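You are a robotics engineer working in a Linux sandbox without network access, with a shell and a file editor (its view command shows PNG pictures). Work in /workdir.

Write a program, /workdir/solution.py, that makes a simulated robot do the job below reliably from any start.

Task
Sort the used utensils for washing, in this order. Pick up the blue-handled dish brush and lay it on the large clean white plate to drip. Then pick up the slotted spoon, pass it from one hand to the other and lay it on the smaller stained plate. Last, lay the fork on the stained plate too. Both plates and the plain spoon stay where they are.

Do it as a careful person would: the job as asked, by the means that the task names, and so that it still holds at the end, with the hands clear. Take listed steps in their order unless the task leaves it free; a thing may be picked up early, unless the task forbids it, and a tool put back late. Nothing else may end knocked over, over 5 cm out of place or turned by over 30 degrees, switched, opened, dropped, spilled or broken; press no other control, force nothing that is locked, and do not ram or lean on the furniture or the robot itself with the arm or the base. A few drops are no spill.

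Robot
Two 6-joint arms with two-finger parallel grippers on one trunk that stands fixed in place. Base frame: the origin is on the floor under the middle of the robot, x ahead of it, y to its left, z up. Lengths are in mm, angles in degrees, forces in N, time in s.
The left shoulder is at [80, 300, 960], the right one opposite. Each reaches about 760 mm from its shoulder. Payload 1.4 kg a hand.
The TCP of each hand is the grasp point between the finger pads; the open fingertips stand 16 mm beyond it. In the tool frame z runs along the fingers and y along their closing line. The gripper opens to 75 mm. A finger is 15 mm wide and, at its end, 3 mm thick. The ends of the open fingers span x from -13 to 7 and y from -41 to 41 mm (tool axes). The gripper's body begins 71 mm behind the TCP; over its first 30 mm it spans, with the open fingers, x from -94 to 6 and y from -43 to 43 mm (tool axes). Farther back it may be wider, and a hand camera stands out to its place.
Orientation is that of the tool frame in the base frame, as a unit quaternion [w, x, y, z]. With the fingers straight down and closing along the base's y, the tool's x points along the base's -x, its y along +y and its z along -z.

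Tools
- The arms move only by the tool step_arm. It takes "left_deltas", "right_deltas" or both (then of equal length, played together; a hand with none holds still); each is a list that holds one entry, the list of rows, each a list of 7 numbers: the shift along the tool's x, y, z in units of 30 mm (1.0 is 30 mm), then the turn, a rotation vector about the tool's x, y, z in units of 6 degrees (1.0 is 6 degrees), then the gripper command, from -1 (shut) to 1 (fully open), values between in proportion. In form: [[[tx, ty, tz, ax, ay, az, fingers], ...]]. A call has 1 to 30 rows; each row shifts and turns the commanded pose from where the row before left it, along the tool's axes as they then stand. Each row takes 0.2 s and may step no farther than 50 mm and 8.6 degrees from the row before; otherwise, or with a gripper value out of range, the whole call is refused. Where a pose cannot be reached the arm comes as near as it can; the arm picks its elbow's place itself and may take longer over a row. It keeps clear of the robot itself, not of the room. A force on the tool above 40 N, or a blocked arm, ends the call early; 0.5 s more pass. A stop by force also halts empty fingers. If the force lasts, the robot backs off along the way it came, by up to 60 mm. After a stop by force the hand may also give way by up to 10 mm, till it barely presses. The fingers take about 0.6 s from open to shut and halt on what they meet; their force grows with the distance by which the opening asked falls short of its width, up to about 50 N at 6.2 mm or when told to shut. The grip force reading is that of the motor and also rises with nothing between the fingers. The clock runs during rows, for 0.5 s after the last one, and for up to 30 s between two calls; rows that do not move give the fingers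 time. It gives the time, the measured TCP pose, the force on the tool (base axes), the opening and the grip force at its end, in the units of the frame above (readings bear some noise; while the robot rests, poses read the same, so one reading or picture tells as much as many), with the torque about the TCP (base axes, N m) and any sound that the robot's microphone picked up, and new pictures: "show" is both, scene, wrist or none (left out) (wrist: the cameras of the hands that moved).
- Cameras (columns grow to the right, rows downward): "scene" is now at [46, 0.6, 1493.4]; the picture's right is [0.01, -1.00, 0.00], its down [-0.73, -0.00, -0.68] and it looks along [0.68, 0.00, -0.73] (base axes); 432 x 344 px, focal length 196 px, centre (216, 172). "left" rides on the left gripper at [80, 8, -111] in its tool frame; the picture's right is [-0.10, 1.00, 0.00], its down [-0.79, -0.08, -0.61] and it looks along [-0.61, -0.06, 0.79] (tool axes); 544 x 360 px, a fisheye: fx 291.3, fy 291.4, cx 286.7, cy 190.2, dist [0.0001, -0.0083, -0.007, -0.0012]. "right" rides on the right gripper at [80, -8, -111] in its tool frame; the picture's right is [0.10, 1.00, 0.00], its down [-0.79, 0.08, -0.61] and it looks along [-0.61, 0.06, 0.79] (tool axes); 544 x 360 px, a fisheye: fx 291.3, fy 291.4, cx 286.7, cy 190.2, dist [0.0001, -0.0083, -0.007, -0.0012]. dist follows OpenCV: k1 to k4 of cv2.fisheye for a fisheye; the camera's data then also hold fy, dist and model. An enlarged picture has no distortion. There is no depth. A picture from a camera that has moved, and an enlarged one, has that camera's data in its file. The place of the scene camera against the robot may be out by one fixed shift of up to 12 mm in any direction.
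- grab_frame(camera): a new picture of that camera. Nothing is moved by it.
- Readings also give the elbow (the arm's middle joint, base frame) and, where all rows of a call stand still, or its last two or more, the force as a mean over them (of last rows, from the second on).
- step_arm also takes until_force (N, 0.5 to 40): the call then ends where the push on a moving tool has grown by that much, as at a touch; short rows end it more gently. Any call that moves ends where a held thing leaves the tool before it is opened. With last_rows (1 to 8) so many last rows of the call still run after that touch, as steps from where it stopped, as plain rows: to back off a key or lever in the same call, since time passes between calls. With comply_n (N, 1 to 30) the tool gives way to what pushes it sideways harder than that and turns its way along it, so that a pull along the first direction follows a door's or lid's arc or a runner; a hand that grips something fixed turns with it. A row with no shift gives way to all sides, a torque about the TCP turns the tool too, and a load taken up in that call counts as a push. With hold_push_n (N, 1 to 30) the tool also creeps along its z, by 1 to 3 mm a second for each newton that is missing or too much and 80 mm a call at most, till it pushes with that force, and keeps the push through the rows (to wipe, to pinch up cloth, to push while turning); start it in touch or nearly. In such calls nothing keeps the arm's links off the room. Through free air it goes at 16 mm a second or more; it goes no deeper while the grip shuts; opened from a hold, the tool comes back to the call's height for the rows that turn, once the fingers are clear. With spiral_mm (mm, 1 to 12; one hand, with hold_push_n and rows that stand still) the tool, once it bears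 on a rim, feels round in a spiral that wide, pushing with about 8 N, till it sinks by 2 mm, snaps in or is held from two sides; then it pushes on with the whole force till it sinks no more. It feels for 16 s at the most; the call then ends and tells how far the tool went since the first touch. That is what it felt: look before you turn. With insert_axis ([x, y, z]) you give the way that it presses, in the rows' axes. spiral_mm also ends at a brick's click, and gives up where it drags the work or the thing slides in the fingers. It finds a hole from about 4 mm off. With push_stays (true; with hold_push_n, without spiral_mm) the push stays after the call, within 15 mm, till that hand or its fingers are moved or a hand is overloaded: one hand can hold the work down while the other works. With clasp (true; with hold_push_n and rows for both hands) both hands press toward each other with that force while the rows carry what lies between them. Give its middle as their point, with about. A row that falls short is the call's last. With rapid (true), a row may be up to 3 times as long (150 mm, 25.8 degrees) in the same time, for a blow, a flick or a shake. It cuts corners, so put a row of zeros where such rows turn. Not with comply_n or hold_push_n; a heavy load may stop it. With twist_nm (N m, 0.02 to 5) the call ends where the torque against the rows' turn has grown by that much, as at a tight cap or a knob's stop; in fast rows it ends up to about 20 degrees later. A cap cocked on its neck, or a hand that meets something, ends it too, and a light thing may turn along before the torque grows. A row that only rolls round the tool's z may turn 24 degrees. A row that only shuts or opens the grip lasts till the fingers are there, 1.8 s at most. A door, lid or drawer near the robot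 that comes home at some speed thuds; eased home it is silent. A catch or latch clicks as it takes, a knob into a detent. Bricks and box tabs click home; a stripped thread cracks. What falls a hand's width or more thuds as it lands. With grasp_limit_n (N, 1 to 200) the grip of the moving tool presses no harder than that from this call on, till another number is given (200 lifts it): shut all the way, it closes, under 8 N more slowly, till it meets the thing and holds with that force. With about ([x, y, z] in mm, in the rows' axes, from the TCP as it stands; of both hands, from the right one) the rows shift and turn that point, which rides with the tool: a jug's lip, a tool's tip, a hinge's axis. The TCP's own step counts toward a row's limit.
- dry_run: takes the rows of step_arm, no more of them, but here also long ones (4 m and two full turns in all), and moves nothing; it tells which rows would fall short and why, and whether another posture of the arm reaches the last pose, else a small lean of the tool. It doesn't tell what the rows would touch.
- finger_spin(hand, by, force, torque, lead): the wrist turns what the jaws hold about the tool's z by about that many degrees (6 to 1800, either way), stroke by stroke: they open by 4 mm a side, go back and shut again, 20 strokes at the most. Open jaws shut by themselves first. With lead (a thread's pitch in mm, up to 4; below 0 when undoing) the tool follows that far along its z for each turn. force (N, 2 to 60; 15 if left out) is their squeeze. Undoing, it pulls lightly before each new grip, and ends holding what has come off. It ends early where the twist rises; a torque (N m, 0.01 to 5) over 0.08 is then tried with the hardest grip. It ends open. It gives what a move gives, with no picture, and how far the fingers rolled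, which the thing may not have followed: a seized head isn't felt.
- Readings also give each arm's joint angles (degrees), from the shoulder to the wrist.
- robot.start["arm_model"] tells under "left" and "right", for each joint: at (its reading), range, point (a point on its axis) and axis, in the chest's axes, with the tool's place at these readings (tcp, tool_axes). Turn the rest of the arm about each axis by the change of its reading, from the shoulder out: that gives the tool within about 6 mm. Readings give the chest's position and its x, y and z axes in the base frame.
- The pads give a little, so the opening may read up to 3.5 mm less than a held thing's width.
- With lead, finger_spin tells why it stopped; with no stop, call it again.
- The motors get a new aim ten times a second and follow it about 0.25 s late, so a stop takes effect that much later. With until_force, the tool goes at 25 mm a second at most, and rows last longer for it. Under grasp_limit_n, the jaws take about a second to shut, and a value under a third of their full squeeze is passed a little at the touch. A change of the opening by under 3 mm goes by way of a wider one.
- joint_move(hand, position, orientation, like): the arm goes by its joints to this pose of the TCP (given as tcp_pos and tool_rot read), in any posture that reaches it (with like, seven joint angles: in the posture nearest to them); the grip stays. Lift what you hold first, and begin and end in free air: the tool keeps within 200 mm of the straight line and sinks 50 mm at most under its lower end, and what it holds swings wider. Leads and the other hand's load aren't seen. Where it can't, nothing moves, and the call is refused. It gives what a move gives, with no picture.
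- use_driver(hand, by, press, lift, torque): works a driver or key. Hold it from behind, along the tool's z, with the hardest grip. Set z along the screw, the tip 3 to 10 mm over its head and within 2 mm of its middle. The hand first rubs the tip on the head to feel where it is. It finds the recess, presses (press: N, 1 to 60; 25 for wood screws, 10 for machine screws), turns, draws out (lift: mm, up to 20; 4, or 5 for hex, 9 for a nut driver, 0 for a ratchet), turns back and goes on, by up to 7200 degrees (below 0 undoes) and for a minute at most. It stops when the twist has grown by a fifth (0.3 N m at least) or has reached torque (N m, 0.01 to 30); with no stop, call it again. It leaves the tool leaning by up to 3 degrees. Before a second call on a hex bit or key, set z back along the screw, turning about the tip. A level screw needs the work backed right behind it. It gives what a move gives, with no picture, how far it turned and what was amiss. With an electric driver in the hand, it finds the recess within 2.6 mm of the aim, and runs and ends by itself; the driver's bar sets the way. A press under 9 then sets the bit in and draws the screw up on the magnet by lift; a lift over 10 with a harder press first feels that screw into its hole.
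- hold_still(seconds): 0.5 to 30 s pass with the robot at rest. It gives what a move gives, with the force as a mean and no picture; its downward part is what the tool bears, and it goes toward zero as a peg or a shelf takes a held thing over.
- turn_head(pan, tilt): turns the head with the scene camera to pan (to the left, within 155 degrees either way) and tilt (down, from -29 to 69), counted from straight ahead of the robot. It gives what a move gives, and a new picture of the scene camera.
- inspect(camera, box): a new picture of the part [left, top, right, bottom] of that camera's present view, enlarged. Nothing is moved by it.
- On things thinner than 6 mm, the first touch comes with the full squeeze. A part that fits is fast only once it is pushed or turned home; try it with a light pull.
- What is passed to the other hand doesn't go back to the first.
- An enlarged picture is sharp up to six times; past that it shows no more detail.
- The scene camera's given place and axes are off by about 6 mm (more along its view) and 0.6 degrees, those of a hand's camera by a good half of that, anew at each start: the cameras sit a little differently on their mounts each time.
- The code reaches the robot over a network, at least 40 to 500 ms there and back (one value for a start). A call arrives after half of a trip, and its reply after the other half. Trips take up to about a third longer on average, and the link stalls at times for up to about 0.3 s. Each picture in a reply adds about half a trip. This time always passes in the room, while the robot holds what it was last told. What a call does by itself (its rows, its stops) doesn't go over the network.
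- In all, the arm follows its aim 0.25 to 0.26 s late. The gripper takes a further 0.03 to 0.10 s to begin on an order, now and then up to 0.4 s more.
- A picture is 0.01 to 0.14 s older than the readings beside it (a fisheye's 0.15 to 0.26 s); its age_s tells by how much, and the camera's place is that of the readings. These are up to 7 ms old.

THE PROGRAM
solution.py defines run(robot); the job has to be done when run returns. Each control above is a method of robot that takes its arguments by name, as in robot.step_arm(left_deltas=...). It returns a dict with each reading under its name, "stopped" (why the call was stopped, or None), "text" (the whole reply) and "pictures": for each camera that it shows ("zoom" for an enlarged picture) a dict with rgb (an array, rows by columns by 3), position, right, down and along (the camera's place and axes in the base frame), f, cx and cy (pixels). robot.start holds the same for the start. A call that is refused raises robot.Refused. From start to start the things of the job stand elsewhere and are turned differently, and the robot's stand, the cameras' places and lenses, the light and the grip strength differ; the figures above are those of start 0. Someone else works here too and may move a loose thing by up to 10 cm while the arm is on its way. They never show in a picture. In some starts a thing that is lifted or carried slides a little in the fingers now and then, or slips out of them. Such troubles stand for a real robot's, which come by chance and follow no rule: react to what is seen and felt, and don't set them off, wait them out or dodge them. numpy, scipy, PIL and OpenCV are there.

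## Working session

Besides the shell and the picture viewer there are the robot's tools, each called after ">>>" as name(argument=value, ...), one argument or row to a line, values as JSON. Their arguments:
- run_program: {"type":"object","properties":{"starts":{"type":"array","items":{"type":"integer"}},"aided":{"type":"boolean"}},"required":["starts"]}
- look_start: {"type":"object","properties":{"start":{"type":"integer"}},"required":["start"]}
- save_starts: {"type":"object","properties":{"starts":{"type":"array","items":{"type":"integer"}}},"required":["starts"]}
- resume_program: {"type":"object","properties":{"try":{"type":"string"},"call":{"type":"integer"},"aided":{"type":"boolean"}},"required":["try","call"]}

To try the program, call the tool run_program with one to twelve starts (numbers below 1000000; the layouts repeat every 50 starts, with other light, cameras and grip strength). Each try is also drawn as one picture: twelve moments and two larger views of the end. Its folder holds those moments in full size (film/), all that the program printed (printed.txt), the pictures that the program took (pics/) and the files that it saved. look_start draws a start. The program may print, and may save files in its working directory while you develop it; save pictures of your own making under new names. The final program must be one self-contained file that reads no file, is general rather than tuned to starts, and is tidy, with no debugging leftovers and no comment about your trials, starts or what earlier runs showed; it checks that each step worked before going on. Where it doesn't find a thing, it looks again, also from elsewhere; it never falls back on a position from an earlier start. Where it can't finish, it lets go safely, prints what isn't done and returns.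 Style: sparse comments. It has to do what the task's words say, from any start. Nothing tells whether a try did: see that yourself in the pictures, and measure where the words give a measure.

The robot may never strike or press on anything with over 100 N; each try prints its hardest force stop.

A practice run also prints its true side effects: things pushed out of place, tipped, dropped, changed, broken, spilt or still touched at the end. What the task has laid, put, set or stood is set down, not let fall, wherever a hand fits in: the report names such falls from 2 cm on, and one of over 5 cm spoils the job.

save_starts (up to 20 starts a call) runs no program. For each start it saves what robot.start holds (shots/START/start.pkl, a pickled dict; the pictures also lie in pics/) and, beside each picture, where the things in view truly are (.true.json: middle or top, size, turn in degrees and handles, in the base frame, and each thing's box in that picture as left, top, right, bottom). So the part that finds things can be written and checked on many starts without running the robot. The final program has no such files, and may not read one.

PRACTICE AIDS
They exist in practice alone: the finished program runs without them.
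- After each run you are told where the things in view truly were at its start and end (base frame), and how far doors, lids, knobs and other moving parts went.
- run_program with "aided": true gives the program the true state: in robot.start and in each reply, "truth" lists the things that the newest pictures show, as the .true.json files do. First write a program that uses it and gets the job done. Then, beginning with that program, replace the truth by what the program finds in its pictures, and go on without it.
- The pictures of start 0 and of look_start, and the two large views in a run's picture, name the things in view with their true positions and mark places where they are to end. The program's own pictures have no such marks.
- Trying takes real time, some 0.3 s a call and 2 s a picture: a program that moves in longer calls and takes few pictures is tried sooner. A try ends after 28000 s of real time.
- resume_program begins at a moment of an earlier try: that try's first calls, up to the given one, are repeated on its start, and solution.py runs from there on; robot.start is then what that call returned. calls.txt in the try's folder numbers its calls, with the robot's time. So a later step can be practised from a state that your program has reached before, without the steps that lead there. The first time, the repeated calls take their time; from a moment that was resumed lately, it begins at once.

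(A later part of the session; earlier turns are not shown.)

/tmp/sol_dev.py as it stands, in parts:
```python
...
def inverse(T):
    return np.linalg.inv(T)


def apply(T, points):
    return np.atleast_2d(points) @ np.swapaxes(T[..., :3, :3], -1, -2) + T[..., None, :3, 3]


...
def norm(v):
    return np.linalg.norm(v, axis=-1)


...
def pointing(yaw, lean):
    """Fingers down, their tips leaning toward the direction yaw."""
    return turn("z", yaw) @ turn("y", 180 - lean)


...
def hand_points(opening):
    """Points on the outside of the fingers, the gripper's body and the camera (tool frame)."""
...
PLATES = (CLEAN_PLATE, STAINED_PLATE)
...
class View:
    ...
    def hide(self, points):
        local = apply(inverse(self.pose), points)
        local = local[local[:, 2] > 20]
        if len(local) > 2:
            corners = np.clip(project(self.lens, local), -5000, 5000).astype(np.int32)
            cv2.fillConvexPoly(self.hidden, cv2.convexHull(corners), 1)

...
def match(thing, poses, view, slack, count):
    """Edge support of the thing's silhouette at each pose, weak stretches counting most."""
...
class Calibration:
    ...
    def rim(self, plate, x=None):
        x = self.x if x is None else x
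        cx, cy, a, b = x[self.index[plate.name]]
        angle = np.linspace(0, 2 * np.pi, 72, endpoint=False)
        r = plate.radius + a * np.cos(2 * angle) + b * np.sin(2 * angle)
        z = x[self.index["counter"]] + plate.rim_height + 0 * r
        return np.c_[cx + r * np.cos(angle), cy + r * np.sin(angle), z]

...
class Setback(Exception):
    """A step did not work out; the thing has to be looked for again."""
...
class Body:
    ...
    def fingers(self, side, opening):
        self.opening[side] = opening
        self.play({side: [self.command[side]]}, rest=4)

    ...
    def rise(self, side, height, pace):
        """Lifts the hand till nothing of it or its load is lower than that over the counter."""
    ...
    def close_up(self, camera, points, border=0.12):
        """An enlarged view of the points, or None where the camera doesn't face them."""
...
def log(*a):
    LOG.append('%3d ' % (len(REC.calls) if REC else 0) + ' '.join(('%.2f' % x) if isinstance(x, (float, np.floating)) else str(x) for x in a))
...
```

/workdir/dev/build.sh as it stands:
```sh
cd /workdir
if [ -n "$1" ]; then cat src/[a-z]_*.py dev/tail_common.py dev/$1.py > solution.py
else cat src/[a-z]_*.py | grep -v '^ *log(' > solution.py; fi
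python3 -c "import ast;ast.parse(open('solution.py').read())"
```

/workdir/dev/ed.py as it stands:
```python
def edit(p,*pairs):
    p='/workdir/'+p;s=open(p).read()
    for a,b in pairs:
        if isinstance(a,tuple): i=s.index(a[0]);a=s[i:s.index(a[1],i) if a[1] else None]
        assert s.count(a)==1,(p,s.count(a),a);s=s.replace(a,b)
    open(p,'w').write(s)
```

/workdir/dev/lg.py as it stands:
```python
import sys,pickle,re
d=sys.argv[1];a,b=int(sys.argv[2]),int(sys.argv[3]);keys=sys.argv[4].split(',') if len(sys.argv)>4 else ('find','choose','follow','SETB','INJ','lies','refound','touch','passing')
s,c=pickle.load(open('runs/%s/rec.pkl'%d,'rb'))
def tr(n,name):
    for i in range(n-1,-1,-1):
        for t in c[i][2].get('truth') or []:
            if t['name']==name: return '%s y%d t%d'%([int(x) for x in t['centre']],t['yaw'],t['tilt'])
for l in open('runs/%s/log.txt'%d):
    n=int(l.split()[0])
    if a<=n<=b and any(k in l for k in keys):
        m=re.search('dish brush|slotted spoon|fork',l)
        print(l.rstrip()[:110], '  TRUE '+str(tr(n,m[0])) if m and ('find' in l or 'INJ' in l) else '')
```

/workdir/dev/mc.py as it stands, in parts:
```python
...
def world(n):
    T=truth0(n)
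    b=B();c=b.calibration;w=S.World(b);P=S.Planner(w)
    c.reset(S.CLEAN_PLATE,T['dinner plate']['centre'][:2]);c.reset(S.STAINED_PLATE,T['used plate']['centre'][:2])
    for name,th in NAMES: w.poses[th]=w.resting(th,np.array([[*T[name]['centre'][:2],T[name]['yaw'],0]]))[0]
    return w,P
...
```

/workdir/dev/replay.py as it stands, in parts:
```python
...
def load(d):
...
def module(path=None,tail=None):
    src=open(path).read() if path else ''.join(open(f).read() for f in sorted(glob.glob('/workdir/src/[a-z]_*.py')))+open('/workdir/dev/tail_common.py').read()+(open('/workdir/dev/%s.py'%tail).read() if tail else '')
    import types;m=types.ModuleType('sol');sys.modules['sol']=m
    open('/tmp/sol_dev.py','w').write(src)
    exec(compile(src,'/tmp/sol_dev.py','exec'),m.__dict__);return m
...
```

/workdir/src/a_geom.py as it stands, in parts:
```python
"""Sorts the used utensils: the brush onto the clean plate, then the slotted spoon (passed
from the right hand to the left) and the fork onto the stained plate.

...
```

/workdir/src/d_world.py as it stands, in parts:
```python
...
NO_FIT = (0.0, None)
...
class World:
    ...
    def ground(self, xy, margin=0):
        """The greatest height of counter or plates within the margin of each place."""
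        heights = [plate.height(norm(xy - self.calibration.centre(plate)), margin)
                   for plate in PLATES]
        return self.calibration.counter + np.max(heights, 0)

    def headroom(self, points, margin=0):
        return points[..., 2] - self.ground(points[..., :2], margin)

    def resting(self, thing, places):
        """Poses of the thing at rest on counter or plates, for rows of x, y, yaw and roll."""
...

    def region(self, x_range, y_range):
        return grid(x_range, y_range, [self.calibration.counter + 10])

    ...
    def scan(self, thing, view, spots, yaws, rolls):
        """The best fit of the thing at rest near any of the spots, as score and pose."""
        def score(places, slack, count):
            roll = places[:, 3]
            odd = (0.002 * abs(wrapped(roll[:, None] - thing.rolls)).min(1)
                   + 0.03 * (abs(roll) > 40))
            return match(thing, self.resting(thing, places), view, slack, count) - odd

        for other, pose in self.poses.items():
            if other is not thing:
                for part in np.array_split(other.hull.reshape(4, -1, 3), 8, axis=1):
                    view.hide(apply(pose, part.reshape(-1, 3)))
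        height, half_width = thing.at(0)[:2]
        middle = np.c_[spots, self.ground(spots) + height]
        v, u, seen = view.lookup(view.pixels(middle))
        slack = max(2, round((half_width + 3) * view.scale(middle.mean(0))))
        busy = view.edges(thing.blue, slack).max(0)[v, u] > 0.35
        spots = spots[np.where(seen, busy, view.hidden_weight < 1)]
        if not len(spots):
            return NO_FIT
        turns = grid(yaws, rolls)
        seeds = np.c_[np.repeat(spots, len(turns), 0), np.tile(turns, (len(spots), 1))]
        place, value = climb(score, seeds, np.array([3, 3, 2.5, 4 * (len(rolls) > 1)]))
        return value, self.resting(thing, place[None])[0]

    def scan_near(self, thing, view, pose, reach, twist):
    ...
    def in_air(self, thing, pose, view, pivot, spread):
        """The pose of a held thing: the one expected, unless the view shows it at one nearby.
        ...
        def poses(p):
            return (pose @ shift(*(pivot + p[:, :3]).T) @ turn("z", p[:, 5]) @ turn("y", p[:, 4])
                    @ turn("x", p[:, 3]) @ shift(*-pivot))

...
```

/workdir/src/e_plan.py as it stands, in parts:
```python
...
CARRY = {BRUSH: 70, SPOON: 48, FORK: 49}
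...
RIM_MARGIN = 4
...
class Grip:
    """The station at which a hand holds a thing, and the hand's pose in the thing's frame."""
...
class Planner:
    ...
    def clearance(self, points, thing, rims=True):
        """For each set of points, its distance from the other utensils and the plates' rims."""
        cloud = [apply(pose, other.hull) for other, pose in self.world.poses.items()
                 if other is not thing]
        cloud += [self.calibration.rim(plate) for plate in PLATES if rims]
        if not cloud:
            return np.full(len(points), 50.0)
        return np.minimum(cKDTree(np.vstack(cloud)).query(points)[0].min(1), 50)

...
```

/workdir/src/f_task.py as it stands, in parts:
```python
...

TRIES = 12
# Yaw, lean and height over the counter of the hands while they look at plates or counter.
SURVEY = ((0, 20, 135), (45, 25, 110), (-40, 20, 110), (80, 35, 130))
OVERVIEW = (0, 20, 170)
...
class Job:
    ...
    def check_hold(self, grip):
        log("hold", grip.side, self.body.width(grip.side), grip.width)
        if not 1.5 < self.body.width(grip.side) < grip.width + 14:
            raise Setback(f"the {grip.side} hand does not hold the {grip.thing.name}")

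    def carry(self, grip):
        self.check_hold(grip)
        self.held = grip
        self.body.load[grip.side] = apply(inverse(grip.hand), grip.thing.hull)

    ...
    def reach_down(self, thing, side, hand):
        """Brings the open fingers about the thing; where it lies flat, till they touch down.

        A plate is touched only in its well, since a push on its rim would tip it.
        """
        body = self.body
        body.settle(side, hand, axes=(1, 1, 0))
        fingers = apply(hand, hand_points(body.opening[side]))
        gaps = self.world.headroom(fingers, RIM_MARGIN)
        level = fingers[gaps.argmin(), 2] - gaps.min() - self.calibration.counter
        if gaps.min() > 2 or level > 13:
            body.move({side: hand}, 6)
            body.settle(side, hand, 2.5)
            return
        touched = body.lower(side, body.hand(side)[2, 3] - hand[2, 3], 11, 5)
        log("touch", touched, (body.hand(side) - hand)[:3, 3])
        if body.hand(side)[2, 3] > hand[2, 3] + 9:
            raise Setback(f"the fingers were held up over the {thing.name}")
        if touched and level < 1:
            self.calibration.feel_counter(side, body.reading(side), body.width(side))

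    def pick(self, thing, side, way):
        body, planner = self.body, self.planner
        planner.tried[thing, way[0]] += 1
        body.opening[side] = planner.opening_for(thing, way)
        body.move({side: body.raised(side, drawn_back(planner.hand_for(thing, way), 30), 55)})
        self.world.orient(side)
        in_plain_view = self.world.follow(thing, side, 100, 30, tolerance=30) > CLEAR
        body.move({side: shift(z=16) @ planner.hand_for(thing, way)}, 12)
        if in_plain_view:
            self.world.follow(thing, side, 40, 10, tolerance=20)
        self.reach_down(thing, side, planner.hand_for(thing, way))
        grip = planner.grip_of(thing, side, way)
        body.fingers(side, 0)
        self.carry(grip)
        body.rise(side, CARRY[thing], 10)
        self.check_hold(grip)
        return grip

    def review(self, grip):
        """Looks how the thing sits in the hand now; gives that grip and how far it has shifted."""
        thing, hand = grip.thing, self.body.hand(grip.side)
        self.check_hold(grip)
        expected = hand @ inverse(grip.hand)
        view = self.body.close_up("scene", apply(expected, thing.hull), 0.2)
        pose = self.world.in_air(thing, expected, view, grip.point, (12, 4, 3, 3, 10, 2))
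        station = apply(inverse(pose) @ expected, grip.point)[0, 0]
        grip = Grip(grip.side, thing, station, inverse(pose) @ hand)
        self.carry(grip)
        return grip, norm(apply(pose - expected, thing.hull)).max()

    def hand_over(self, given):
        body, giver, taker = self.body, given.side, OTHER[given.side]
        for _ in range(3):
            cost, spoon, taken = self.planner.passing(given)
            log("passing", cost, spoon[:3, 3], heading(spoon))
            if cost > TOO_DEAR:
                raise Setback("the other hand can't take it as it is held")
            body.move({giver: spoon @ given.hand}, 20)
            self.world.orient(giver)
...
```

```bash
cd /workdir/dev; python3 - <<'E'
from ed import edit
edit('src/d_world.py',
 ('''    def region(self''','''    def others(self, thing):
        """The hulls of the other utensils, where they were last seen."""
        return [apply(pose, other.hull) for other, pose in self.poses.items() if other is not thing]

    def region(self'''),
 ('''        for other, pose in self.poses.items():
            if other is not thing:
                for part in np.array_split(other.hull.reshape(4, -1, 3), 8, axis=1):
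                    view.hide(apply(pose, part.reshape(-1, 3)))
''','''        for hull in self.others(thing):
            for part in np.array_split(hull.reshape(4, -1, 3), 8, axis=1):
                view.hide(part.reshape(-1, 3))
'''),
 ('''        return value, self.resting(thing, place[None])[0]
''','''        pose = self.resting(thing, place[None])[0]
        for hull in self.others(thing):
            if np.median(cKDTree(hull[:, :2]).query(apply(pose, thing.hull)[:, :2])[0]) < 8:
                return NO_FIT
        return value, pose
'''))
edit('src/e_plan.py',
 ('''        cloud = [apply(pose, other.hull) for other, pose in self.world.poses.items()
                 if other is not thing]
        cloud += [self.calibration.rim(plate) for plate in PLATES if rims]
''','''        cloud = self.world.others(thing) + [self.calibration.rim(plate) for plate in PLATES if rims]
'''))
edit('src/f_task.py',
 ('''TRIES = 12
''','''TRIES = 12
MOST_SAG = 27
'''),
 ('''        A plate is touched only in its well, since a push on its rim would tip it.
''','''        A plate is touched only in its well: a push on its rim would tip or shove it.
'''),
 ('''        gaps = self.world.headroom(fingers, RIM_MARGIN)
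        level = fingers[gaps.argmin(), 2] - gaps.min() - self.calibration.counter
        if gaps.min() > 2 or level > 13:
''','''        tips = fingers[fingers[:, 2] < fingers[:, 2].min() + 4]
        level = self.world.ground(tips[:, :2], RIM_MARGIN).max() - self.calibration.counter
        if self.world.headroom(fingers, RIM_MARGIN).min() > 2 or level > 13:
'''),
 ('''        body.rise(side, CARRY[thing], 10)
        self.check_hold(grip)
        return grip
''','''        body.rise(side, CARRY[thing], 10)
        self.see_held(grip)
        return grip
'''),
 (('    def review(self','    def hand_over'),'''    def see_held(self, grip):
        """The pose of a held thing, which must not sag so far that it would strike a plate."""
        self.check_hold(grip)
        expected = self.body.hand(grip.side) @ inverse(grip.hand)
        view = self.body.close_up("scene", apply(expected, grip.thing.hull), 0.2)
        pose = self.world.in_air(grip.thing, expected, view, grip.point, (12, 4, 3, 3, 10, 2))
        log("sag", grip.thing.name, apply(expected - pose, grip.thing.hull)[:, 2].max())
        if apply(expected - pose, grip.thing.hull)[:, 2].max() > MOST_SAG:
            raise Setback(f"the {grip.thing.name} sags in the fingers")
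        return pose

    def review(self, grip):
        """Looks how the thing sits in the hand now; gives that grip and how far it has shifted."""
        thing, hand, pose = grip.thing, self.body.hand(grip.side), self.see_held(grip)
        expected = hand @ inverse(grip.hand)
        station = apply(inverse(pose) @ expected, grip.point)[0, 0]
        grip = Grip(grip.side, thing, station, inverse(pose) @ hand)
        self.carry(grip)
        return grip, norm(apply(pose - expected, thing.hull)).max()

'''))
E
cd ..; sed -n '/def search/,/def accept/p' src/d_world.py; python3 - <<'E'
import sys;sys.path.insert(0,'/workdir/dev')
from replay import *
S=module()
for lean in (0,20,45):
    f=S.apply(S.pointing(0,lean),S.hand_points(40));print(lean,f[f[:,2]<f[:,2].min()+4].round(1).tolist())
E
```

```text
    def search(self, thing, rolls, x_range, y_range, camera="scene", border=0):
        """The best fit of the thing, turned any way, with its middle within those ranges."""
        wider = np.array([-border, border])
        region = self.region(x_range + wider, y_range + wider)
        view = self.body.frame(camera) if camera in SIDES else self.body.close_up(camera, region, 0)
        if view is None:
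            return NO_FIT
        view.hidden_weight = 1
        spots = grid(np.arange(*x_range, 6), np.arange(*y_range, 6))
        value, pose = self.scan(thing, view, spots, np.arange(0, 360, 6), rolls)
        if value < FOUND - 0.1:
            return NO_FIT
        closer, pose = self.confirm(thing, pose, camera)
        return (value + closer) / 2, pose

    def accept(self, thing, fits):
0 [[-6.0, 20.0, -16.0], [-6.0, 23.0, -15.0], [3.5, 23.0, -14.0], [-6.0, -20.0, -16.0], [-6.0, -23.0, -15.0], [3.5, -23.0, -14.0]]
20 [[-0.2, 20.0, -17.1], [-0.5, 23.0, -16.1], [-0.2, -20.0, -17.1], [-0.5, -23.0, -16.1]]
45 [[7.1, 20.0, -15.6], [6.4, 23.0, -14.8], [7.1, -20.0, -15.6], [6.4, -23.0, -14.8]]
```

```bash
cd /workdir; sh dev/build.sh t_full; cp solution.py dev/sol_022.py
```

```text
(no output)
```

>>> run_program(
  starts=[101,105,107,110,111,115,118,125,129,134,137,139],
  aided=true,
)

```text
start 101: the program ran to its end; ended at 250 s after 174 calls; force stops 0; side effects: none; picture: runs/022_start101/film.png
truly, at the start (base frame, mm): dish brush middle [616.0, -130.0, 888.0], turned 0.0 degrees; dinner plate middle [555.0, -356.0, 880.0], turned -17.0 degrees; slotted spoon middle [636.0, -40.0, 878.0], turned 0.0 degrees; used plate middle [487.0, 211.0, 878.0], turned 79.0 degrees; fork middle [523.0, 461.0, 878.0], turned 134.0 degrees; top bench drawer unit drawer middle [568.0, 200.0, 744.0], slid to 0.0 (shut 0.0, open 475.0)
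truly, at the end (base frame, mm): dish brush middle [560.0, -356.0, 908.0], turned -7.0 degrees; dinner plate middle [555.0, -356.0, 880.0], turned -17.0 degrees; slotted spoon middle [481.0, 197.0, 890.0], turned 166.0 degrees; used plate middle [488.0, 211.0, 878.0], turned 79.0 degrees; fork middle [498.0, 235.0, 888.0], turned 161.0 degrees
truly, parts that move: top bench drawer unit drawer slides from 0 (shut) to 475 (open) mm: 0 at the start, 0 to 0 on the way, 0 at the end; second bench drawer unit drawer slides from 0 (shut) to 475 (open) mm: 0 at the start, 0 to 0 on the way, 0 at the end; third bench drawer unit drawer slides from 0 (shut) to 475 (open) mm: 0 at the start, 0 to 0 on the way, 0 at the end; main switch turns from 0 (shut) to 90 (open) degrees: 0 at the start, 0 to 0 on the way, 0 at the end; belt switch turns from 0 (shut) to 50 (open) degrees: 0 at the start, 0 to 0 on the way, 0 at the end; green wash button slides from 0 (shut) to 4 (open) mm: -0 at the start, -0 to -0 on the way, -0 at the end; red stop button slides from 0 (shut) to 4 (open) mm: -0 at the start, -0 to -0 on the way, -0 at the end
Starting over with the fork: the fork is not where it was seen

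start 105: the program ran to its end; ended at 283 s after 177 calls; force stops 0; side effects: none; picture: runs/022_start105/film.png
truly, at the start (base frame, mm): dish brush middle [623.0, -130.0, 888.0], turned 0.0 degrees; dinner plate middle [540.0, -392.0, 880.0], turned -31.0 degrees; slotted spoon middle [643.0, -40.0, 878.0], turned 0.0 degrees; used plate middle [551.0, 153.0, 878.0], turned 165.0 degrees; fork middle [549.0, 472.0, 878.0], turned -36.0 degrees; top bench drawer unit drawer middle [568.0, 200.0, 744.0], slid to 0.0 (shut 0.0, open 475.0)
truly, at the end (base frame, mm): dish brush middle [542.0, -390.0, 908.0], turned -10.0 degrees; dinner plate middle [540.0, -392.0, 880.0], turned -31.0 degrees; slotted spoon middle [554.0, 138.0, 889.0], turned 165.0 degrees; used plate middle [551.0, 153.0, 878.0], turned 165.0 degrees; fork middle [562.0, 175.0, 887.0], turned -20.0 degrees
truly, parts that move: top bench drawer unit drawer slides from 0 (shut) to 475 (open) mm: 0 at the start, 0 to 0 on the way, 0 at the end; second bench drawer unit drawer slides from 0 (shut) to 475 (open) mm: 0 at the start, 0 to 0 on the way, 0 at the end; red stop button slides from 0 (shut) to 4 (open) mm: -0 at the start, -0 to -0 on the way, -0 at the end; green wash button slides from 0 (shut) to 4 (open) mm: -0 at the start, -0 to -0 on the way, -0 at the end; belt switch turns from 0 (shut) to 50 (open) degrees: 0 at the start, 0 to 0 on the way, 0 at the end; third bench drawer unit drawer slides from 0 (shut) to 475 (open) mm: 0 at the start, 0 to 0 on the way, 0 at the end; main switch turns from 0 (shut) to 90 (open) degrees: 0 at the start, 0 to 0 on the way, 0 at the end

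start 107: the program ran to its end; ended at 299 s after 175 calls; force stops 0; side effects: none; picture: runs/022_start107/film.png
truly, at the start (base frame, mm): dish brush middle [484.0, -131.0, 888.0], turned -176.0 degrees; dinner plate middle [500.0, -379.0, 880.0], turned 13.0 degrees; slotted spoon middle [483.0, -58.0, 878.0], turned 1.0 degrees; used plate middle [523.0, 118.0, 878.0], turned -10.0 degrees; fork middle [409.0, 454.0, 878.0], turned 94.0 degrees; top bench drawer unit drawer middle [568.0, 200.0, 744.0], slid to 0.0 (shut 0.0, open 475.0)
truly, at the end (base frame, mm): dish brush middle [495.0, -378.0, 908.0], turned 166.0 degrees; dinner plate middle [500.0, -379.0, 880.0], turned 13.0 degrees; slotted spoon middle [514.0, 105.0, 890.0], turned 157.0 degrees; used plate middle [523.0, 118.0, 878.0], turned -10.0 degrees; fork middle [541.0, 138.0, 887.0], turned -24.0 degrees
truly, parts that move: top bench drawer unit drawer slides from 0 (shut) to 475 (open) mm: 0 at the start, 0 to 0 on the way, 0 at the end; second bench drawer unit drawer slides from 0 (shut) to 475 (open) mm: 0 at the start, 0 to 0 on the way, 0 at the end; red stop button slides from 0 (shut) to 4 (open) mm: -0 at the start, -0 to -0 on the way, -0 at the end; green wash button slides from 0 (shut) to 4 (open) mm: -0 at the start, -0 to -0 on the way, -0 at the end; belt switch turns from 0 (shut) to 50 (open) degrees: 0 at the start, 0 to 0 on the way, 0 at the end; left bench cupboard door turns from 0 (shut) to 108 (open) degrees: 0 at the start, 0 to 0 on the way, 0 at the end; third bench drawer unit drawer slides from 0 (shut) to 475 (open) mm: 0 at the start, 0 to 0 on the way, 0 at the end

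start 110: the program ran to its end; ended at 322 s after 173 calls; force stops 0; side effects: none; picture: runs/022_start110/film.png
truly, at the start (base frame, mm): dish brush middle [466.0, -152.0, 888.0], turned -6.0 degrees; dinner plate middle [430.0, -381.0, 880.0], turned -72.0 degrees; slotted spoon middle [419.0, -40.0, 878.0], turned 0.0 degrees; used plate middle [429.0, 124.0, 878.0], turned -72.0 degrees; fork middle [499.0, 412.0, 878.0], turned 179.0 degrees; top bench drawer unit drawer middle [568.0, 200.0, 744.0], slid to 0.0 (shut 0.0, open 475.0)
truly, at the end (base frame, mm): dish brush middle [435.0, -381.0, 908.0], turned -10.0 degrees; dinner plate middle [430.0, -381.0, 880.0], turned -72.0 degrees; slotted spoon middle [432.0, 106.0, 889.0], turned 153.0 degrees; used plate middle [429.0, 124.0, 878.0], turned -73.0 degrees; fork middle [444.0, 147.0, 888.0], turned 149.0 degrees
truly, parts that move: top bench drawer unit drawer slides from 0 (shut) to 475 (open) mm: 0 at the start, 0 to 0 on the way, 0 at the end; second bench drawer unit drawer slides from 0 (shut) to 475 (open) mm: 0 at the start, 0 to 0 on the way, 0 at the end; left bench cupboard door turns from 0 (shut) to 108 (open) degrees: 0 at the start, 0 to 0 on the way, 0 at the end; right bench cupboard door turns from 0 (shut) to 108 (open) degrees: 0 at the start, 0 to 0 on the way, 0 at the end; belt switch turns from 0 (shut) to 50 (open) degrees: 0 at the start, 0 to 0 on the way, 0 at the end; main switch turns from 0 (shut) to 90 (open) degrees: 0 at the start, 0 to 0 on the way, 0 at the end; green wash button slides from 0 (shut) to 4 (open) mm: -0 at the start, -0 to -0 on the way, -0 at the end; red stop button slides from 0 (shut) to 4 (open) mm: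 -0 at the start, -0 to -0 on the way, -0 at the end
Starting over with the fork: the fork is not where it was seen

start 111: the program ran to its end; ended at 329 s after 203 calls; force stops 0; side effects: none; picture: runs/022_start111/film.png
truly, at the start (base frame, mm): dish brush middle [432.0, -186.0, 888.0], turned -4.0 degrees; dinner plate middle [456.0, -409.0, 880.0], turned -175.0 degrees; slotted spoon middle [384.0, -48.0, 878.0], turned 15.0 degrees; used plate middle [491.0, 154.0, 878.0], turned 170.0 degrees; fork middle [438.0, 383.0, 878.0], turned -7.0 degrees; top bench drawer unit drawer middle [568.0, 150.0, 744.0], slid to 0.0 (shut 0.0, open 475.0)
truly, at the end (base frame, mm): dish brush middle [457.0, -407.0, 908.0], turned -14.0 degrees; dinner plate middle [456.0, -409.0, 880.0], turned -175.0 degrees; slotted spoon middle [481.0, 143.0, 889.0], turned 160.0 degrees; used plate middle [491.0, 154.0, 878.0], turned 170.0 degrees; fork middle [508.0, 174.0, 887.0], turned -25.0 degrees
truly, parts that move: top bench drawer unit drawer slides from 0 (shut) to 475 (open) mm: 0 at the start, 0 to 0 on the way, 0 at the end; second bench drawer unit drawer slides from 0 (shut) to 475 (open) mm: 0 at the start, 0 to 0 on the way, 0 at the end; red stop button slides from 0 (shut) to 4 (open) mm: -0 at the start, -0 to -0 on the way, -0 at the end; green wash button slides from 0 (shut) to 4 (open) mm: -0 at the start, -0 to -0 on the way, -0 at the end; left bench cupboard door turns from 0 (shut) to 108 (open) degrees: 0 at the start, 0 to 0 on the way, 0 at the end; right bench cupboard door turns from 0 (shut) to 108 (open) degrees: 0 at the start, 0 to 0 on the way, 0 at the end; third bench drawer unit drawer slides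 from 0 (shut) to 475 (open) mm: 0 at the start, 0 to 0 on the way, 0 at the end
Starting over with the dish brush: the dish brush is not where it was seen
Starting over with the slotted spoon: stopped in row 9 (right hand): the held thing left the tool; the commanded pose is now the measured one

start 115: the program ran to its end; ended at 283 s after 183 calls; force stops 0; side effects: none; picture: runs/022_start115/film.png
truly, at the start (base frame, mm): dish brush middle [502.0, -128.0, 888.0], turned 1.0 degrees; dinner plate middle [471.0, -434.0, 880.0], turned 145.0 degrees; slotted spoon middle [496.0, -39.0, 878.0], turned -178.0 degrees; used plate middle [509.0, 200.0, 878.0], turned 2.0 degrees; fork middle [443.0, 459.0, 878.0], turned 12.0 degrees; top bench drawer unit drawer middle [568.0, 200.0, 744.0], slid to 0.0 (shut 0.0, open 475.0)
truly, at the end (base frame, mm): dish brush middle [473.0, -432.0, 908.0], turned -19.0 degrees; dinner plate middle [471.0, -434.0, 880.0], turned 145.0 degrees; slotted spoon middle [520.0, 183.0, 890.0], turned -14.0 degrees; used plate middle [510.0, 199.0, 878.0], turned 2.0 degrees; fork middle [520.0, 225.0, 887.0], turned -9.0 degrees
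truly, parts that move: top bench drawer unit drawer slides from 0 (shut) to 475 (open) mm: 0 at the start, 0 to 0 on the way, 0 at the end; second bench drawer unit drawer slides from 0 (shut) to 475 (open) mm: 0 at the start, 0 to 0 on the way, 0 at the end; red stop button slides from 0 (shut) to 4 (open) mm: -0 at the start, -0 to -0 on the way, -0 at the end; green wash button slides from 0 (shut) to 4 (open) mm: -0 at the start, -0 to -0 on the way, -0 at the end; left bench cupboard door turns from 0 (shut) to 108 (open) degrees: 0 at the start, 0 to 0 on the way, 0 at the end; right bench cupboard door turns from 0 (shut) to 108 (open) degrees: 0 at the start, 0 to 0 on the way, 0 at the end; third bench drawer unit drawer slides from 0 (shut) to 475 (open) mm: 0 at the start, 0 to 0 on the way, 0 at the end; belt switch turns from 0 (shut) to 50 (open) degrees: 0 at the start, 0 to 0 on the way, 0 at the end
Starting over with the dish brush: the dish brush is not where it was seen

start 118: the program ran to its end; ended at 297 s after 177 calls; force stops 0; side effects: none; picture: runs/022_start118/film.png
truly, at the start (base frame, mm): dish brush middle [582.0, -80.0, 888.0], turned 0.0 degrees; dinner plate middle [591.0, -347.0, 880.0], turned 46.0 degrees; slotted spoon middle [623.0, 32.0, 878.0], turned -167.0 degrees; used plate middle [590.0, 215.0, 878.0], turned 91.0 degrees; fork middle [440.0, 440.0, 878.0], turned -24.0 degrees; top bench drawer unit drawer middle [618.0, 250.0, 744.0], slid to 0.0 (shut 0.0, open 475.0); second bench drawer unit drawer middle [618.0, 250.0, 609.0], slid to 0.0 (shut 0.0, open 475.0); left bench cupboard door middle [419.0, -183.0, 491.0], turned to 0.0 degrees (shut 0.0, open 108.0); right bench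 cupboard door middle [419.0, -467.0, 491.0], turned to 0.0 degrees (shut 0.0, open 108.0)
truly, at the end (base frame, mm): dish brush middle [592.0, -345.0, 908.0], turned -5.0 degrees; dinner plate middle [591.0, -347.0, 880.0], turned 46.0 degrees; slotted spoon middle [593.0, 199.0, 890.0], turned -11.0 degrees; used plate middle [590.0, 215.0, 878.0], turned 91.0 degrees; fork middle [599.0, 238.0, 887.0], turned -5.0 degrees
truly, parts that move: top bench drawer unit drawer slides from 0 (shut) to 475 (open) mm: 0 at the start, 0 to 0 on the way, 0 at the end; second bench drawer unit drawer slides from 0 (shut) to 475 (open) mm: 0 at the start, 0 to 0 on the way, 0 at the end; left bench cupboard door turns from 0 (shut) to 108 (open) degrees: 0 at the start, 0 to 0 on the way, 0 at the end; right bench cupboard door turns from 0 (shut) to 108 (open) degrees: 0 at the start, 0 to 0 on the way, 0 at the end; red stop button slides from 0 (shut) to 4 (open) mm: -0 at the start, -0 to -0 on the way, -0 at the end; green wash button slides from 0 (shut) to 4 (open) mm: -0 at the start, -0 to -0 on the way, -0 at the end; belt switch turns from 0 (shut) to 50 (open) degrees: 0 at the start, 0 to 0 on the way, 0 at the end; third bench drawer unit drawer slides from 0 (shut) to 475 (open) mm: 0 at the start, 0 to 0 on the way, 0 at the end
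Starting over with the fork: the fork is not where it was seen

start 125: the program ran to its end; ended at 305 s after 178 calls; force stops 0; side effects: none; picture: runs/022_start125/film.png
truly, at the start (base frame, mm): dish brush middle [597.0, -33.0, 888.0], turned -4.0 degrees; dinner plate middle [587.0, -354.0, 880.0], turned -1.0 degrees; slotted spoon middle [477.0, 112.0, 878.0], turned -26.0 degrees; used plate middle [645.0, 299.0, 878.0], turned 94.0 degrees; fork middle [437.0, 440.0, 878.0], turned -78.0 degrees; top bench drawer unit drawer middle [668.0, 300.0, 744.0], slid to 0.0 (shut 0.0, open 475.0); right bench cupboard door middle [469.0, -417.0, 491.0], turned to 0.0 degrees (shut 0.0, open 108.0)
truly, at the end (base frame, mm): dish brush middle [596.0, -354.0, 908.0], turned -4.0 degrees; dinner plate middle [587.0, -354.0, 880.0], turned -1.0 degrees; slotted spoon middle [646.0, 282.0, 890.0], turned 176.0 degrees; used plate middle [645.0, 299.0, 878.0], turned 94.0 degrees; fork middle [656.0, 325.0, 887.0], turned -4.0 degrees
truly, parts that move: top bench drawer unit drawer slides from 0 (shut) to 475 (open) mm: 0 at the start, 0 to 0 on the way, 0 at the end; right bench cupboard door turns from 0 (shut) to 108 (open) degrees: 0 at the start, 0 to 0 on the way, 0 at the end; second bench drawer unit drawer slides from 0 (shut) to 475 (open) mm: 0 at the start, 0 to 0 on the way, 0 at the end; red stop button slides from 0 (shut) to 4 (open) mm: -0 at the start, -0 to -0 on the way, -0 at the end; green wash button slides from 0 (shut) to 4 (open) mm: -0 at the start, -0 to -0 on the way, -0 at the end; left bench cupboard door turns from 0 (shut) to 108 (open) degrees: 0 at the start, 0 to 0 on the way, 0 at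 the end; belt switch turns from 0 (shut) to 50 (open) degrees: 0 at the start, 0 to 0 on the way, 0 at the end; third bench drawer unit drawer slides from 0 (shut) to 475 (open) mm: 0 at the start, 0 to 0 on the way, 0 at the end

start 129: the program ran to its end; ended at 532 s after 295 calls; force stops 0; side effects: none; picture: runs/022_start129/film.png
truly, at the start (base frame, mm): dish brush middle [633.0, -130.0, 888.0], turned 0.0 degrees; dinner plate middle [538.0, -373.0, 880.0], turned 66.0 degrees; slotted spoon middle [653.0, -40.0, 878.0], turned 0.0 degrees; used plate middle [633.0, 170.0, 878.0], turned -90.0 degrees; fork middle [540.0, 325.0, 878.0], turned 19.0 degrees; top bench drawer unit drawer middle [568.0, 200.0, 744.0], slid to 0.0 (shut 0.0, open 475.0)
truly, at the end (base frame, mm): dish brush middle [537.0, -372.0, 908.0], turned -9.0 degrees; dinner plate middle [538.0, -373.0, 880.0], turned 66.0 degrees; slotted spoon middle [632.0, 152.0, 890.0], turned 167.0 degrees; used plate middle [633.0, 170.0, 878.0], turned -90.0 degrees; fork middle [647.0, 184.0, 886.0], turned -19.0 degrees
truly, parts that move: top bench drawer unit drawer slides from 0 (shut) to 475 (open) mm: 0 at the start, 0 to 0 on the way, 0 at the end; red stop button slides from 0 (shut) to 4 (open) mm: -0 at the start, -0 to -0 on the way, -0 at the end; second bench drawer unit drawer slides from 0 (shut) to 475 (open) mm: 0 at the start, 0 to 0 on the way, 0 at the end; green wash button slides from 0 (shut) to 4 (open) mm: -0 at the start, -0 to -0 on the way, -0 at the end; belt switch turns from 0 (shut) to 50 (open) degrees: 0 at the start, 0 to 0 on the way, 0 at the end; main switch turns from 0 (shut) to 90 (open) degrees: 0 at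 the start, 0 to 0 on the way, 0 at the end; third bench drawer unit drawer slides from 0 (shut) to 475 (open) mm: 0 at the start, 0 to 0 on the way, 0 at the end
Starting over with the dish brush: stopped in row 8 (right hand): the held thing left the tool; the commanded pose is now the measured one
Starting over with the dish brush: the dish brush sags in the fingers
Starting over with the dish brush: the dish brush sags in the fingers
Starting over with the fork: the fork sags in the fingers

start 134: the program ran to its end; ended at 266 s after 186 calls; force stops 0; side effects: none; picture: runs/022_start134/film.png
truly, at the start (base frame, mm): dish brush middle [500.0, -175.0, 888.0], turned 0.0 degrees; dinner plate middle [505.0, -414.0, 880.0], turned -22.0 degrees; slotted spoon middle [504.0, -94.0, 878.0], turned 7.0 degrees; used plate middle [410.0, 93.0, 878.0], turned 147.0 degrees; fork middle [535.0, 321.0, 878.0], turned 161.0 degrees; top bench drawer unit drawer middle [568.0, 200.0, 744.0], slid to 0.0 (shut 0.0, open 475.0)
truly, at the end (base frame, mm): dish brush middle [511.0, -417.0, 908.0], turned -16.0 degrees; dinner plate middle [505.0, -414.0, 880.0], turned -22.0 degrees; slotted spoon middle [406.0, 83.0, 889.0], turned 149.0 degrees; used plate middle [410.0, 93.0, 878.0], turned 147.0 degrees; fork middle [431.0, 117.0, 888.0], turned 144.0 degrees
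truly, parts that move: top bench drawer unit drawer slides from 0 (shut) to 475 (open) mm: 0 at the start, 0 to 0 on the way, 0 at the end; second bench drawer unit drawer slides from 0 (shut) to 475 (open) mm: 0 at the start, 0 to 0 on the way, 0 at the end; left bench cupboard door turns from 0 (shut) to 108 (open) degrees: 0 at the start, 0 to 0 on the way, 0 at the end; right bench cupboard door turns from 0 (shut) to 108 (open) degrees: 0 at the start, 0 to 0 on the way, 0 at the end; green wash button slides from 0 (shut) to 4 (open) mm: -0 at the start, -0 to -0 on the way, -0 at the end; red stop button slides from 0 (shut) to 4 (open) mm: -0 at the start, -0 to -0 on the way, -0 at the end; belt switch turns from 0 (shut) to 50 (open) degrees: 0 at the start, 0 to 0 on the way, 0 at the end; main switch turns from 0 (shut) to 90 (open) degrees: 0 at the start, 0 to 0 on the way, 0 at the end
Starting over with the fork: the left hand does not hold the fork

start 137: the program ran to its end; ended at 298 s after 172 calls; force stops 0; side effects: none; picture: runs/022_start137/film.png
truly, at the start (base frame, mm): dish brush middle [622.0, -130.0, 888.0], turned 0.0 degrees; dinner plate middle [513.0, -385.0, 880.0], turned 58.0 degrees; slotted spoon middle [642.0, -40.0, 878.0], turned 0.0 degrees; used plate middle [536.0, 144.0, 878.0], turned 124.0 degrees; fork middle [511.0, 431.0, 878.0], turned 92.0 degrees; top bench drawer unit drawer middle [568.0, 200.0, 744.0], slid to 0.0 (shut 0.0, open 475.0)
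truly, at the end (base frame, mm): dish brush middle [516.0, -384.0, 908.0], turned -9.0 degrees; dinner plate middle [513.0, -385.0, 880.0], turned 58.0 degrees; slotted spoon middle [535.0, 128.0, 889.0], turned 160.0 degrees; used plate middle [536.0, 144.0, 878.0], turned 124.0 degrees; fork middle [551.0, 169.0, 887.0], turned -20.0 degrees
truly, parts that move: top bench drawer unit drawer slides from 0 (shut) to 475 (open) mm: 0 at the start, 0 to 0 on the way, 0 at the end; second bench drawer unit drawer slides from 0 (shut) to 475 (open) mm: 0 at the start, 0 to 0 on the way, 0 at the end; red stop button slides from 0 (shut) to 4 (open) mm: -0 at the start, -0 to -0 on the way, -0 at the end; green wash button slides from 0 (shut) to 4 (open) mm: -0 at the start, -0 to -0 on the way, -0 at the end; belt switch turns from 0 (shut) to 50 (open) degrees: 0 at the start, 0 to 0 on the way, 0 at the end; third bench drawer unit drawer slides from 0 (shut) to 475 (open) mm: 0 at the start, 0 to 0 on the way, 0 at the end; main switch turns from 0 (shut) to 90 (open) degrees: 0 at the start, 0 to 0 on the way, 0 at the end

start 139: the program ran to its end; ended at 340 s after 168 calls; force stops 0; side effects: none; picture: runs/022_start139/film.png
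truly, at the start (base frame, mm): dish brush middle [511.0, -228.0, 888.0], turned 168.0 degrees; dinner plate middle [584.0, -467.0, 880.0], turned 10.0 degrees; slotted spoon middle [618.0, -91.0, 878.0], turned -1.0 degrees; used plate middle [622.0, 107.0, 878.0], turned -180.0 degrees; fork middle [501.0, 372.0, 878.0], turned -178.0 degrees; top bench drawer unit drawer middle [668.0, 200.0, 744.0], slid to 0.0 (shut 0.0, open 475.0); left bench cupboard door middle [469.0, -233.0, 491.0], turned to 0.0 degrees (shut 0.0, open 108.0)
truly, at the end (base frame, mm): dish brush middle [587.0, -466.0, 908.0], turned 162.0 degrees; dinner plate middle [584.0, -467.0, 880.0], turned 10.0 degrees; slotted spoon middle [622.0, 93.0, 889.0], turned 159.0 degrees; used plate middle [623.0, 107.0, 878.0], turned 180.0 degrees; fork middle [631.0, 129.0, 887.0], turned 156.0 degrees
truly, parts that move: top bench drawer unit drawer slides from 0 (shut) to 475 (open) mm: 0 at the start, 0 to 0 on the way, 0 at the end; left bench cupboard door turns from 0 (shut) to 108 (open) degrees: 0 at the start, 0 to 0 on the way, 0 at the end; second bench drawer unit drawer slides from 0 (shut) to 475 (open) mm: 0 at the start, 0 to 0 on the way, 0 at the end; right bench cupboard door turns from 0 (shut) to 108 (open) degrees: 0 at the start, 0 to 0 on the way, 0 at the end; third bench drawer unit drawer slides from 0 (shut) to 475 (open) mm: 0 at the start, 0 to 0 on the way, 0 at the end; red stop button slides from 0 (shut) to 4 (open) mm: -0 at the start, -0 to -0 on the way, -0 at the end; green wash button slides from 0 (shut) to 4 (open) mm: -0 at the start, -0 to -0 on the way, -0 at the end; belt switch turns from 0 (shut) to 50 (open) degrees: 0 at the start, 0 to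 0 on the way, 0 at the end
```

```bash
cd /workdir; python3 - <<'E'
import glob,pickle,re,numpy as np
rows=[]
for d in sorted(glob.glob('runs/022_*')):
    s,c=pickle.load(open(d+'/rec.pkl','rb'))
    for l in open(d+'/log.txt'):
        m=re.match(r'\s*(\d+) sag (.*) (-?[\d.]+)$',l.strip('\n'))
        if m:
            n=int(m[1]);t=[t for t in c[n-1][2].get('truth') or [] if t['name']==m[2]]
            rows.append((d[9:],n,m[2],float(m[3]),t[0]['tilt'] if t else None,t[0]['foot_top_z'][0]-868 if t else None))
for name in ('dish brush','slotted spoon','fork'):
    print(name,np.percentile([r[3] for r in rows if r[2]==name],[50,80,90]))
for r in rows:
    if r[3]>12: print(r)
E
python3 dev/lg.py 022_start129 50 125 choose,SETB,in_air,touch | cut -c1-120; python3 dev/lg.py 022_start129 215 260 choose,SETB,in_air,touch| cut -c1-120; python3 dev/lg.py 022_start134 135 165 choose,SETB,follow,touch,hold,find| cut -c1-120
```

```text
dish brush [ 6.825 11.89  19.835]
slotted spoon [2.    5.772 7.63 ]
fork [2.62  5.132 7.782]
('start111', 70, 'dish brush', 25.06, 1, 67.0)
('start125', 104, 'slotted spoon', 13.36, 5, 36.0)
('start129', 82, 'dish brush', 32.99, 3, 72.0)
('start129', 109, 'dish brush', 30.55, 2, 72.0)
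('start129', 137, 'dish brush', 14.61, 0, 85.0)
('start129', 228, 'fork', 27.41, 2, 47.0)
('start129', 263, 'fork', 16.56, 2, 44.0)
('start134', 57, 'dish brush', 13.09, 1, 63.0)
 58 SETBACK dish brush: stopped in row 8 (right hand): the held thing left the tool; the commanded pose is now 
 65 choose dish brush right [-20.   0.  33.   0.  26.] 9.88 
 79 touch True [ 3.2 -0.1 -1.7] 
 82 in_air dish brush 0.56 [-9.4  3.1 -1.2 -0.1 12.4 -1.9] 
 82 SETBACK dish brush: the dish brush sags in the fingers 
 94 choose dish brush right [-40.   0.  27.   0.  26.] 12.07 
106 touch True [ 4.7  0.5 -1.4] 
109 in_air dish brush 0.51 [-1.3  3.5 -0.6 -0.3 10.3 -0.8] 
109 SETBACK dish brush: the dish brush sags in the fingers 
122 choose dish brush right [ 0.  0. 36.  0. 26.] 12.76 
224 touch True [ 6.8 -0.5 -0.3] 
228 in_air fork 0.52 [-18.2  -1.    0.4   0.7  14.4   0.2] 
228 SETBACK fork: the fork sags in the fingers 
246 choose fork left [-40.   0.  33.   0.  26.] 12.44 
259 touch True [ 4.5 -1.4 -0.3] 
140 touch True [ 0.7  0.1 -1.4] 
141 hold left 9.30 7.89 
142 hold left 0.10 7.89 
142 SETBACK fork: the left hand does not hold the fork 
149 find fork 0.77 1.63   TRUE [547, 316, 878] y161 t0
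149 choose fork left [-10. 180.  21.   0.  26.] 10.11 
152 follow fork 0.89 [2.  1.4 0. ] 0.87 
154 follow fork 0.85 [-1.  -0.1  0. ] -0.88 
161 touch True [ 4.4  0.9 -0.4] 
162 hold left 7.70 5.97 
163 hold left 7.70 5.97 
```

```bash
cd /workdir/dev; python3 - <<'E'
from ed import edit
edit('src/f_task.py',('MOST_SAG = 27\n',''),('.max() > MOST_SAG:','.max() > 0.75 * CARRY[grip.thing]:'))
E
cd ..; cp -r src dev/src_v3; sh dev/build.sh; wc -l solution.py; awk 'length>100{print FILENAME": "FNR": "length}' solution.py; python3 -m pyflakes solution.py 2>&1 | head; grep -n 'log\b' solution.py; python3 - <<'E'
import ast,re
src=open('/workdir/solution.py').read();t=ast.parse(src)
names=[n.name for n in ast.walk(t) if isinstance(n,(ast.FunctionDef,ast.ClassDef))]+[x.id for n in t.body if isinstance(n,ast.Assign) for tg in n.targets for x in ast.walk(tg) if isinstance(x,ast.Name)]
names+=[a.asname or a.name for n in t.body if isinstance(n,(ast.Import,ast.ImportFrom)) for a in n.names]
print('used once:',[n for n in names if len(re.findall(r'\b'+n+r'\b',src))<2])
for f in ast.walk(t):
    if isinstance(f,ast.FunctionDef):
        st={x.id for x in ast.walk(f) if isinstance(x,ast.Name) and isinstance(x.ctx,ast.Store)}|{a.arg for a in f.args.args}
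        ld={x.id for x in ast.walk(f) if isinstance(x,ast.Name) and isinstance(x.ctx,ast.Load)}
        if st-ld-{'_','self'}: print(f.name,st-ld-{'_','self'})
attrs={x.attr for x in ast.walk(t) if isinstance(x,ast.Attribute) and isinstance(x.ctx,ast.Store)}-{x.attr for x in ast.walk(t) if isinstance(x,ast.Attribute) and isinstance(x.ctx,ast.Load)}
print(attrs)
E
grep -n '#' solution.py
```

```text
1444 solution.py
python3.13: No module named pyflakes
used once: ['run']
set()
22:# ---------------------------------------------------------------- geometry
84:# ---------------------------------------------------------------- the arms
147:# ---------------------------------------------------------------- the things
226:# ---------------------------------------------------------------- pictures
377:# ---------------------------------------------------------------- self-calibration
549:# ---------------------------------------------------------------- moving and looking
742:# ---------------------------------------------------------------- what lies where
967:# ---------------------------------------------------------------- choosing poses
973:# Stations at which a thing may be held, each with its cost.
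1092:            # The free end has to point away from the hand, to leave room for the other.
1156:# ---------------------------------------------------------------- the job
1159:# Yaw, lean and height over the counter of the hands while they look at plates or counter.
```

```bash
cd /workdir; for d in runs/021_*; do grep -A8 BLIND $d/log.txt | grep -E 'BLIND|find' | sed "s|^|${d#runs/} |"; done | cut -c1-90 | grep -A1 BLIND | grep -v '^--' | head -40; sed -n '/def sort/,$p' solution.py
```

```text
021_start106 135  ! BLIND slotted spoon
021_start106 155 find slotted spoon 0.72 0.15
021_start106 295  ! BLIND fork
021_start106 315 find fork 0.76 -1.64
021_start2 102  ! BLIND dish brush
021_start2 120 find dish brush 0.81 0.28
021_start2 179  ! BLIND slotted spoon
021_start2 198 find slotted spoon 0.63 -8.96
021_start2 354  ! BLIND fork
021_start2 374 find fork 0.78 -0.74
021_start20  67  ! BLIND dish brush
021_start20  86 find dish brush 0.69 -0.05
021_start20 221  ! BLIND slotted spoon
021_start20 240 find slotted spoon 0.67 -1.67
021_start20 342  ! BLIND fork
021_start20 361 find fork 0.46 -0.82
021_start31  65  ! BLIND dish brush
021_start31  83 find dish brush 0.71 -0.42
021_start31 336  ! BLIND fork
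021_start31 356 find fork 0.62 -0.21
021_start53  67  ! BLIND dish brush
021_start53  85 find dish brush 0.73 66.60
021_start53 229  ! BLIND slotted spoon
021_start53 248 find slotted spoon 0.43 12.53
021_start64 139  ! BLIND slotted spoon
021_start64 159 find slotted spoon 0.68 -0.05
021_start64 281  ! BLIND fork
021_start64 301 find fork 0.39 -0.35
021_start77  67  ! BLIND dish brush
021_start77  85 find dish brush 0.70 -0.25
021_start77 118  ! BLIND slotted spoon
021_start77 138 find slotted spoon 0.64 -1.30
021_start77 279  ! BLIND fork
021_start77 299 find fork 0.71 1.43
021_start85 185  ! BLIND slotted spoon
021_start85 205 find slotted spoon 0.58 -7.77
021_start85 323  ! BLIND fork
021_start85 343 find fork 0.74 -1.49
    def sort(self, thing):
        """Brings the thing to its plate, starting over after each setback; true once it's there.

        What has slipped onto the plate is laid anew, unless it is awkward to get at.
        """
        plate, upset, retakes = TARGET[thing], False, 0
        for _ in range(TRIES):
            try:
                if upset:
                    self.let_go()
                self.world.follow_plate(plate)
                self.locate(thing, upset)
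                upset = False
                to_pass = thing is SPOON and not self.passed_to
                off = np.inf if to_pass else self.world.off_centre(thing, plate)
                if off < 0.5 and thing in self.laid:
                    return True
                choice = self.choose(thing, to_pass, EASY if off < 0.45 else TOO_DEAR)
                retakes += off < 0.7
                if off < 0.7 and (not choice or retakes > 4):
                    print(f"The {thing.name} has slipped onto the {plate.name} and is left there.")
                    self.laid.add(thing)
                    return True
                self.laid.discard(thing)
                if not choice:
                    raise Setback(f"the {thing.name} is out of reach")
                grip = self.pick(thing, *choice)
                self.lay(self.hand_over(grip) if to_pass else grip)
            except self.troubles as trouble:
                print(f"Starting over with the {thing.name}: {trouble}")
                upset = True
        self.laid.discard(thing)
        return False

    def work(self):
        """Does the steps in order, then goes through them again to see that they still hold."""
        self.prepare()
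        for thing in STEPS:
            self.world.find(thing)
        for thing in [*STEPS] * 2:
            if not self.sort(thing):
                return


def run(robot):
    job = Job(robot)
    try:
        job.work()
    except job.troubles as trouble:
        print(trouble)
    with suppress(*job.troubles):
        job.let_go()
    for thing, step in STEPS.items():
        if thing not in job.laid:
            print("Not done:", step)
```

```bash
cd /workdir/dev; python3 - <<'E'
from ed import edit
edit('src/a_geom.py',('from the right hand to the left)','from one hand to the other)'))
E
cd ..; sh dev/build.sh; head -8 solution.py; md5sum solution.py; cp solution.py dev/clean_v3.py
```

```text
"""Sorts the used utensils: the brush onto the clean plate, then the slotted spoon (passed
from one hand to the other) and the fork onto the stained plate.

Lengths are in mm, angles in degrees, poses are 4 x 4 matrices in the base frame.
"""
from collections import Counter
from contextlib import suppress
from dataclasses import dataclass
a0b498aafa054d6b24493029b9863703  solution.py
```

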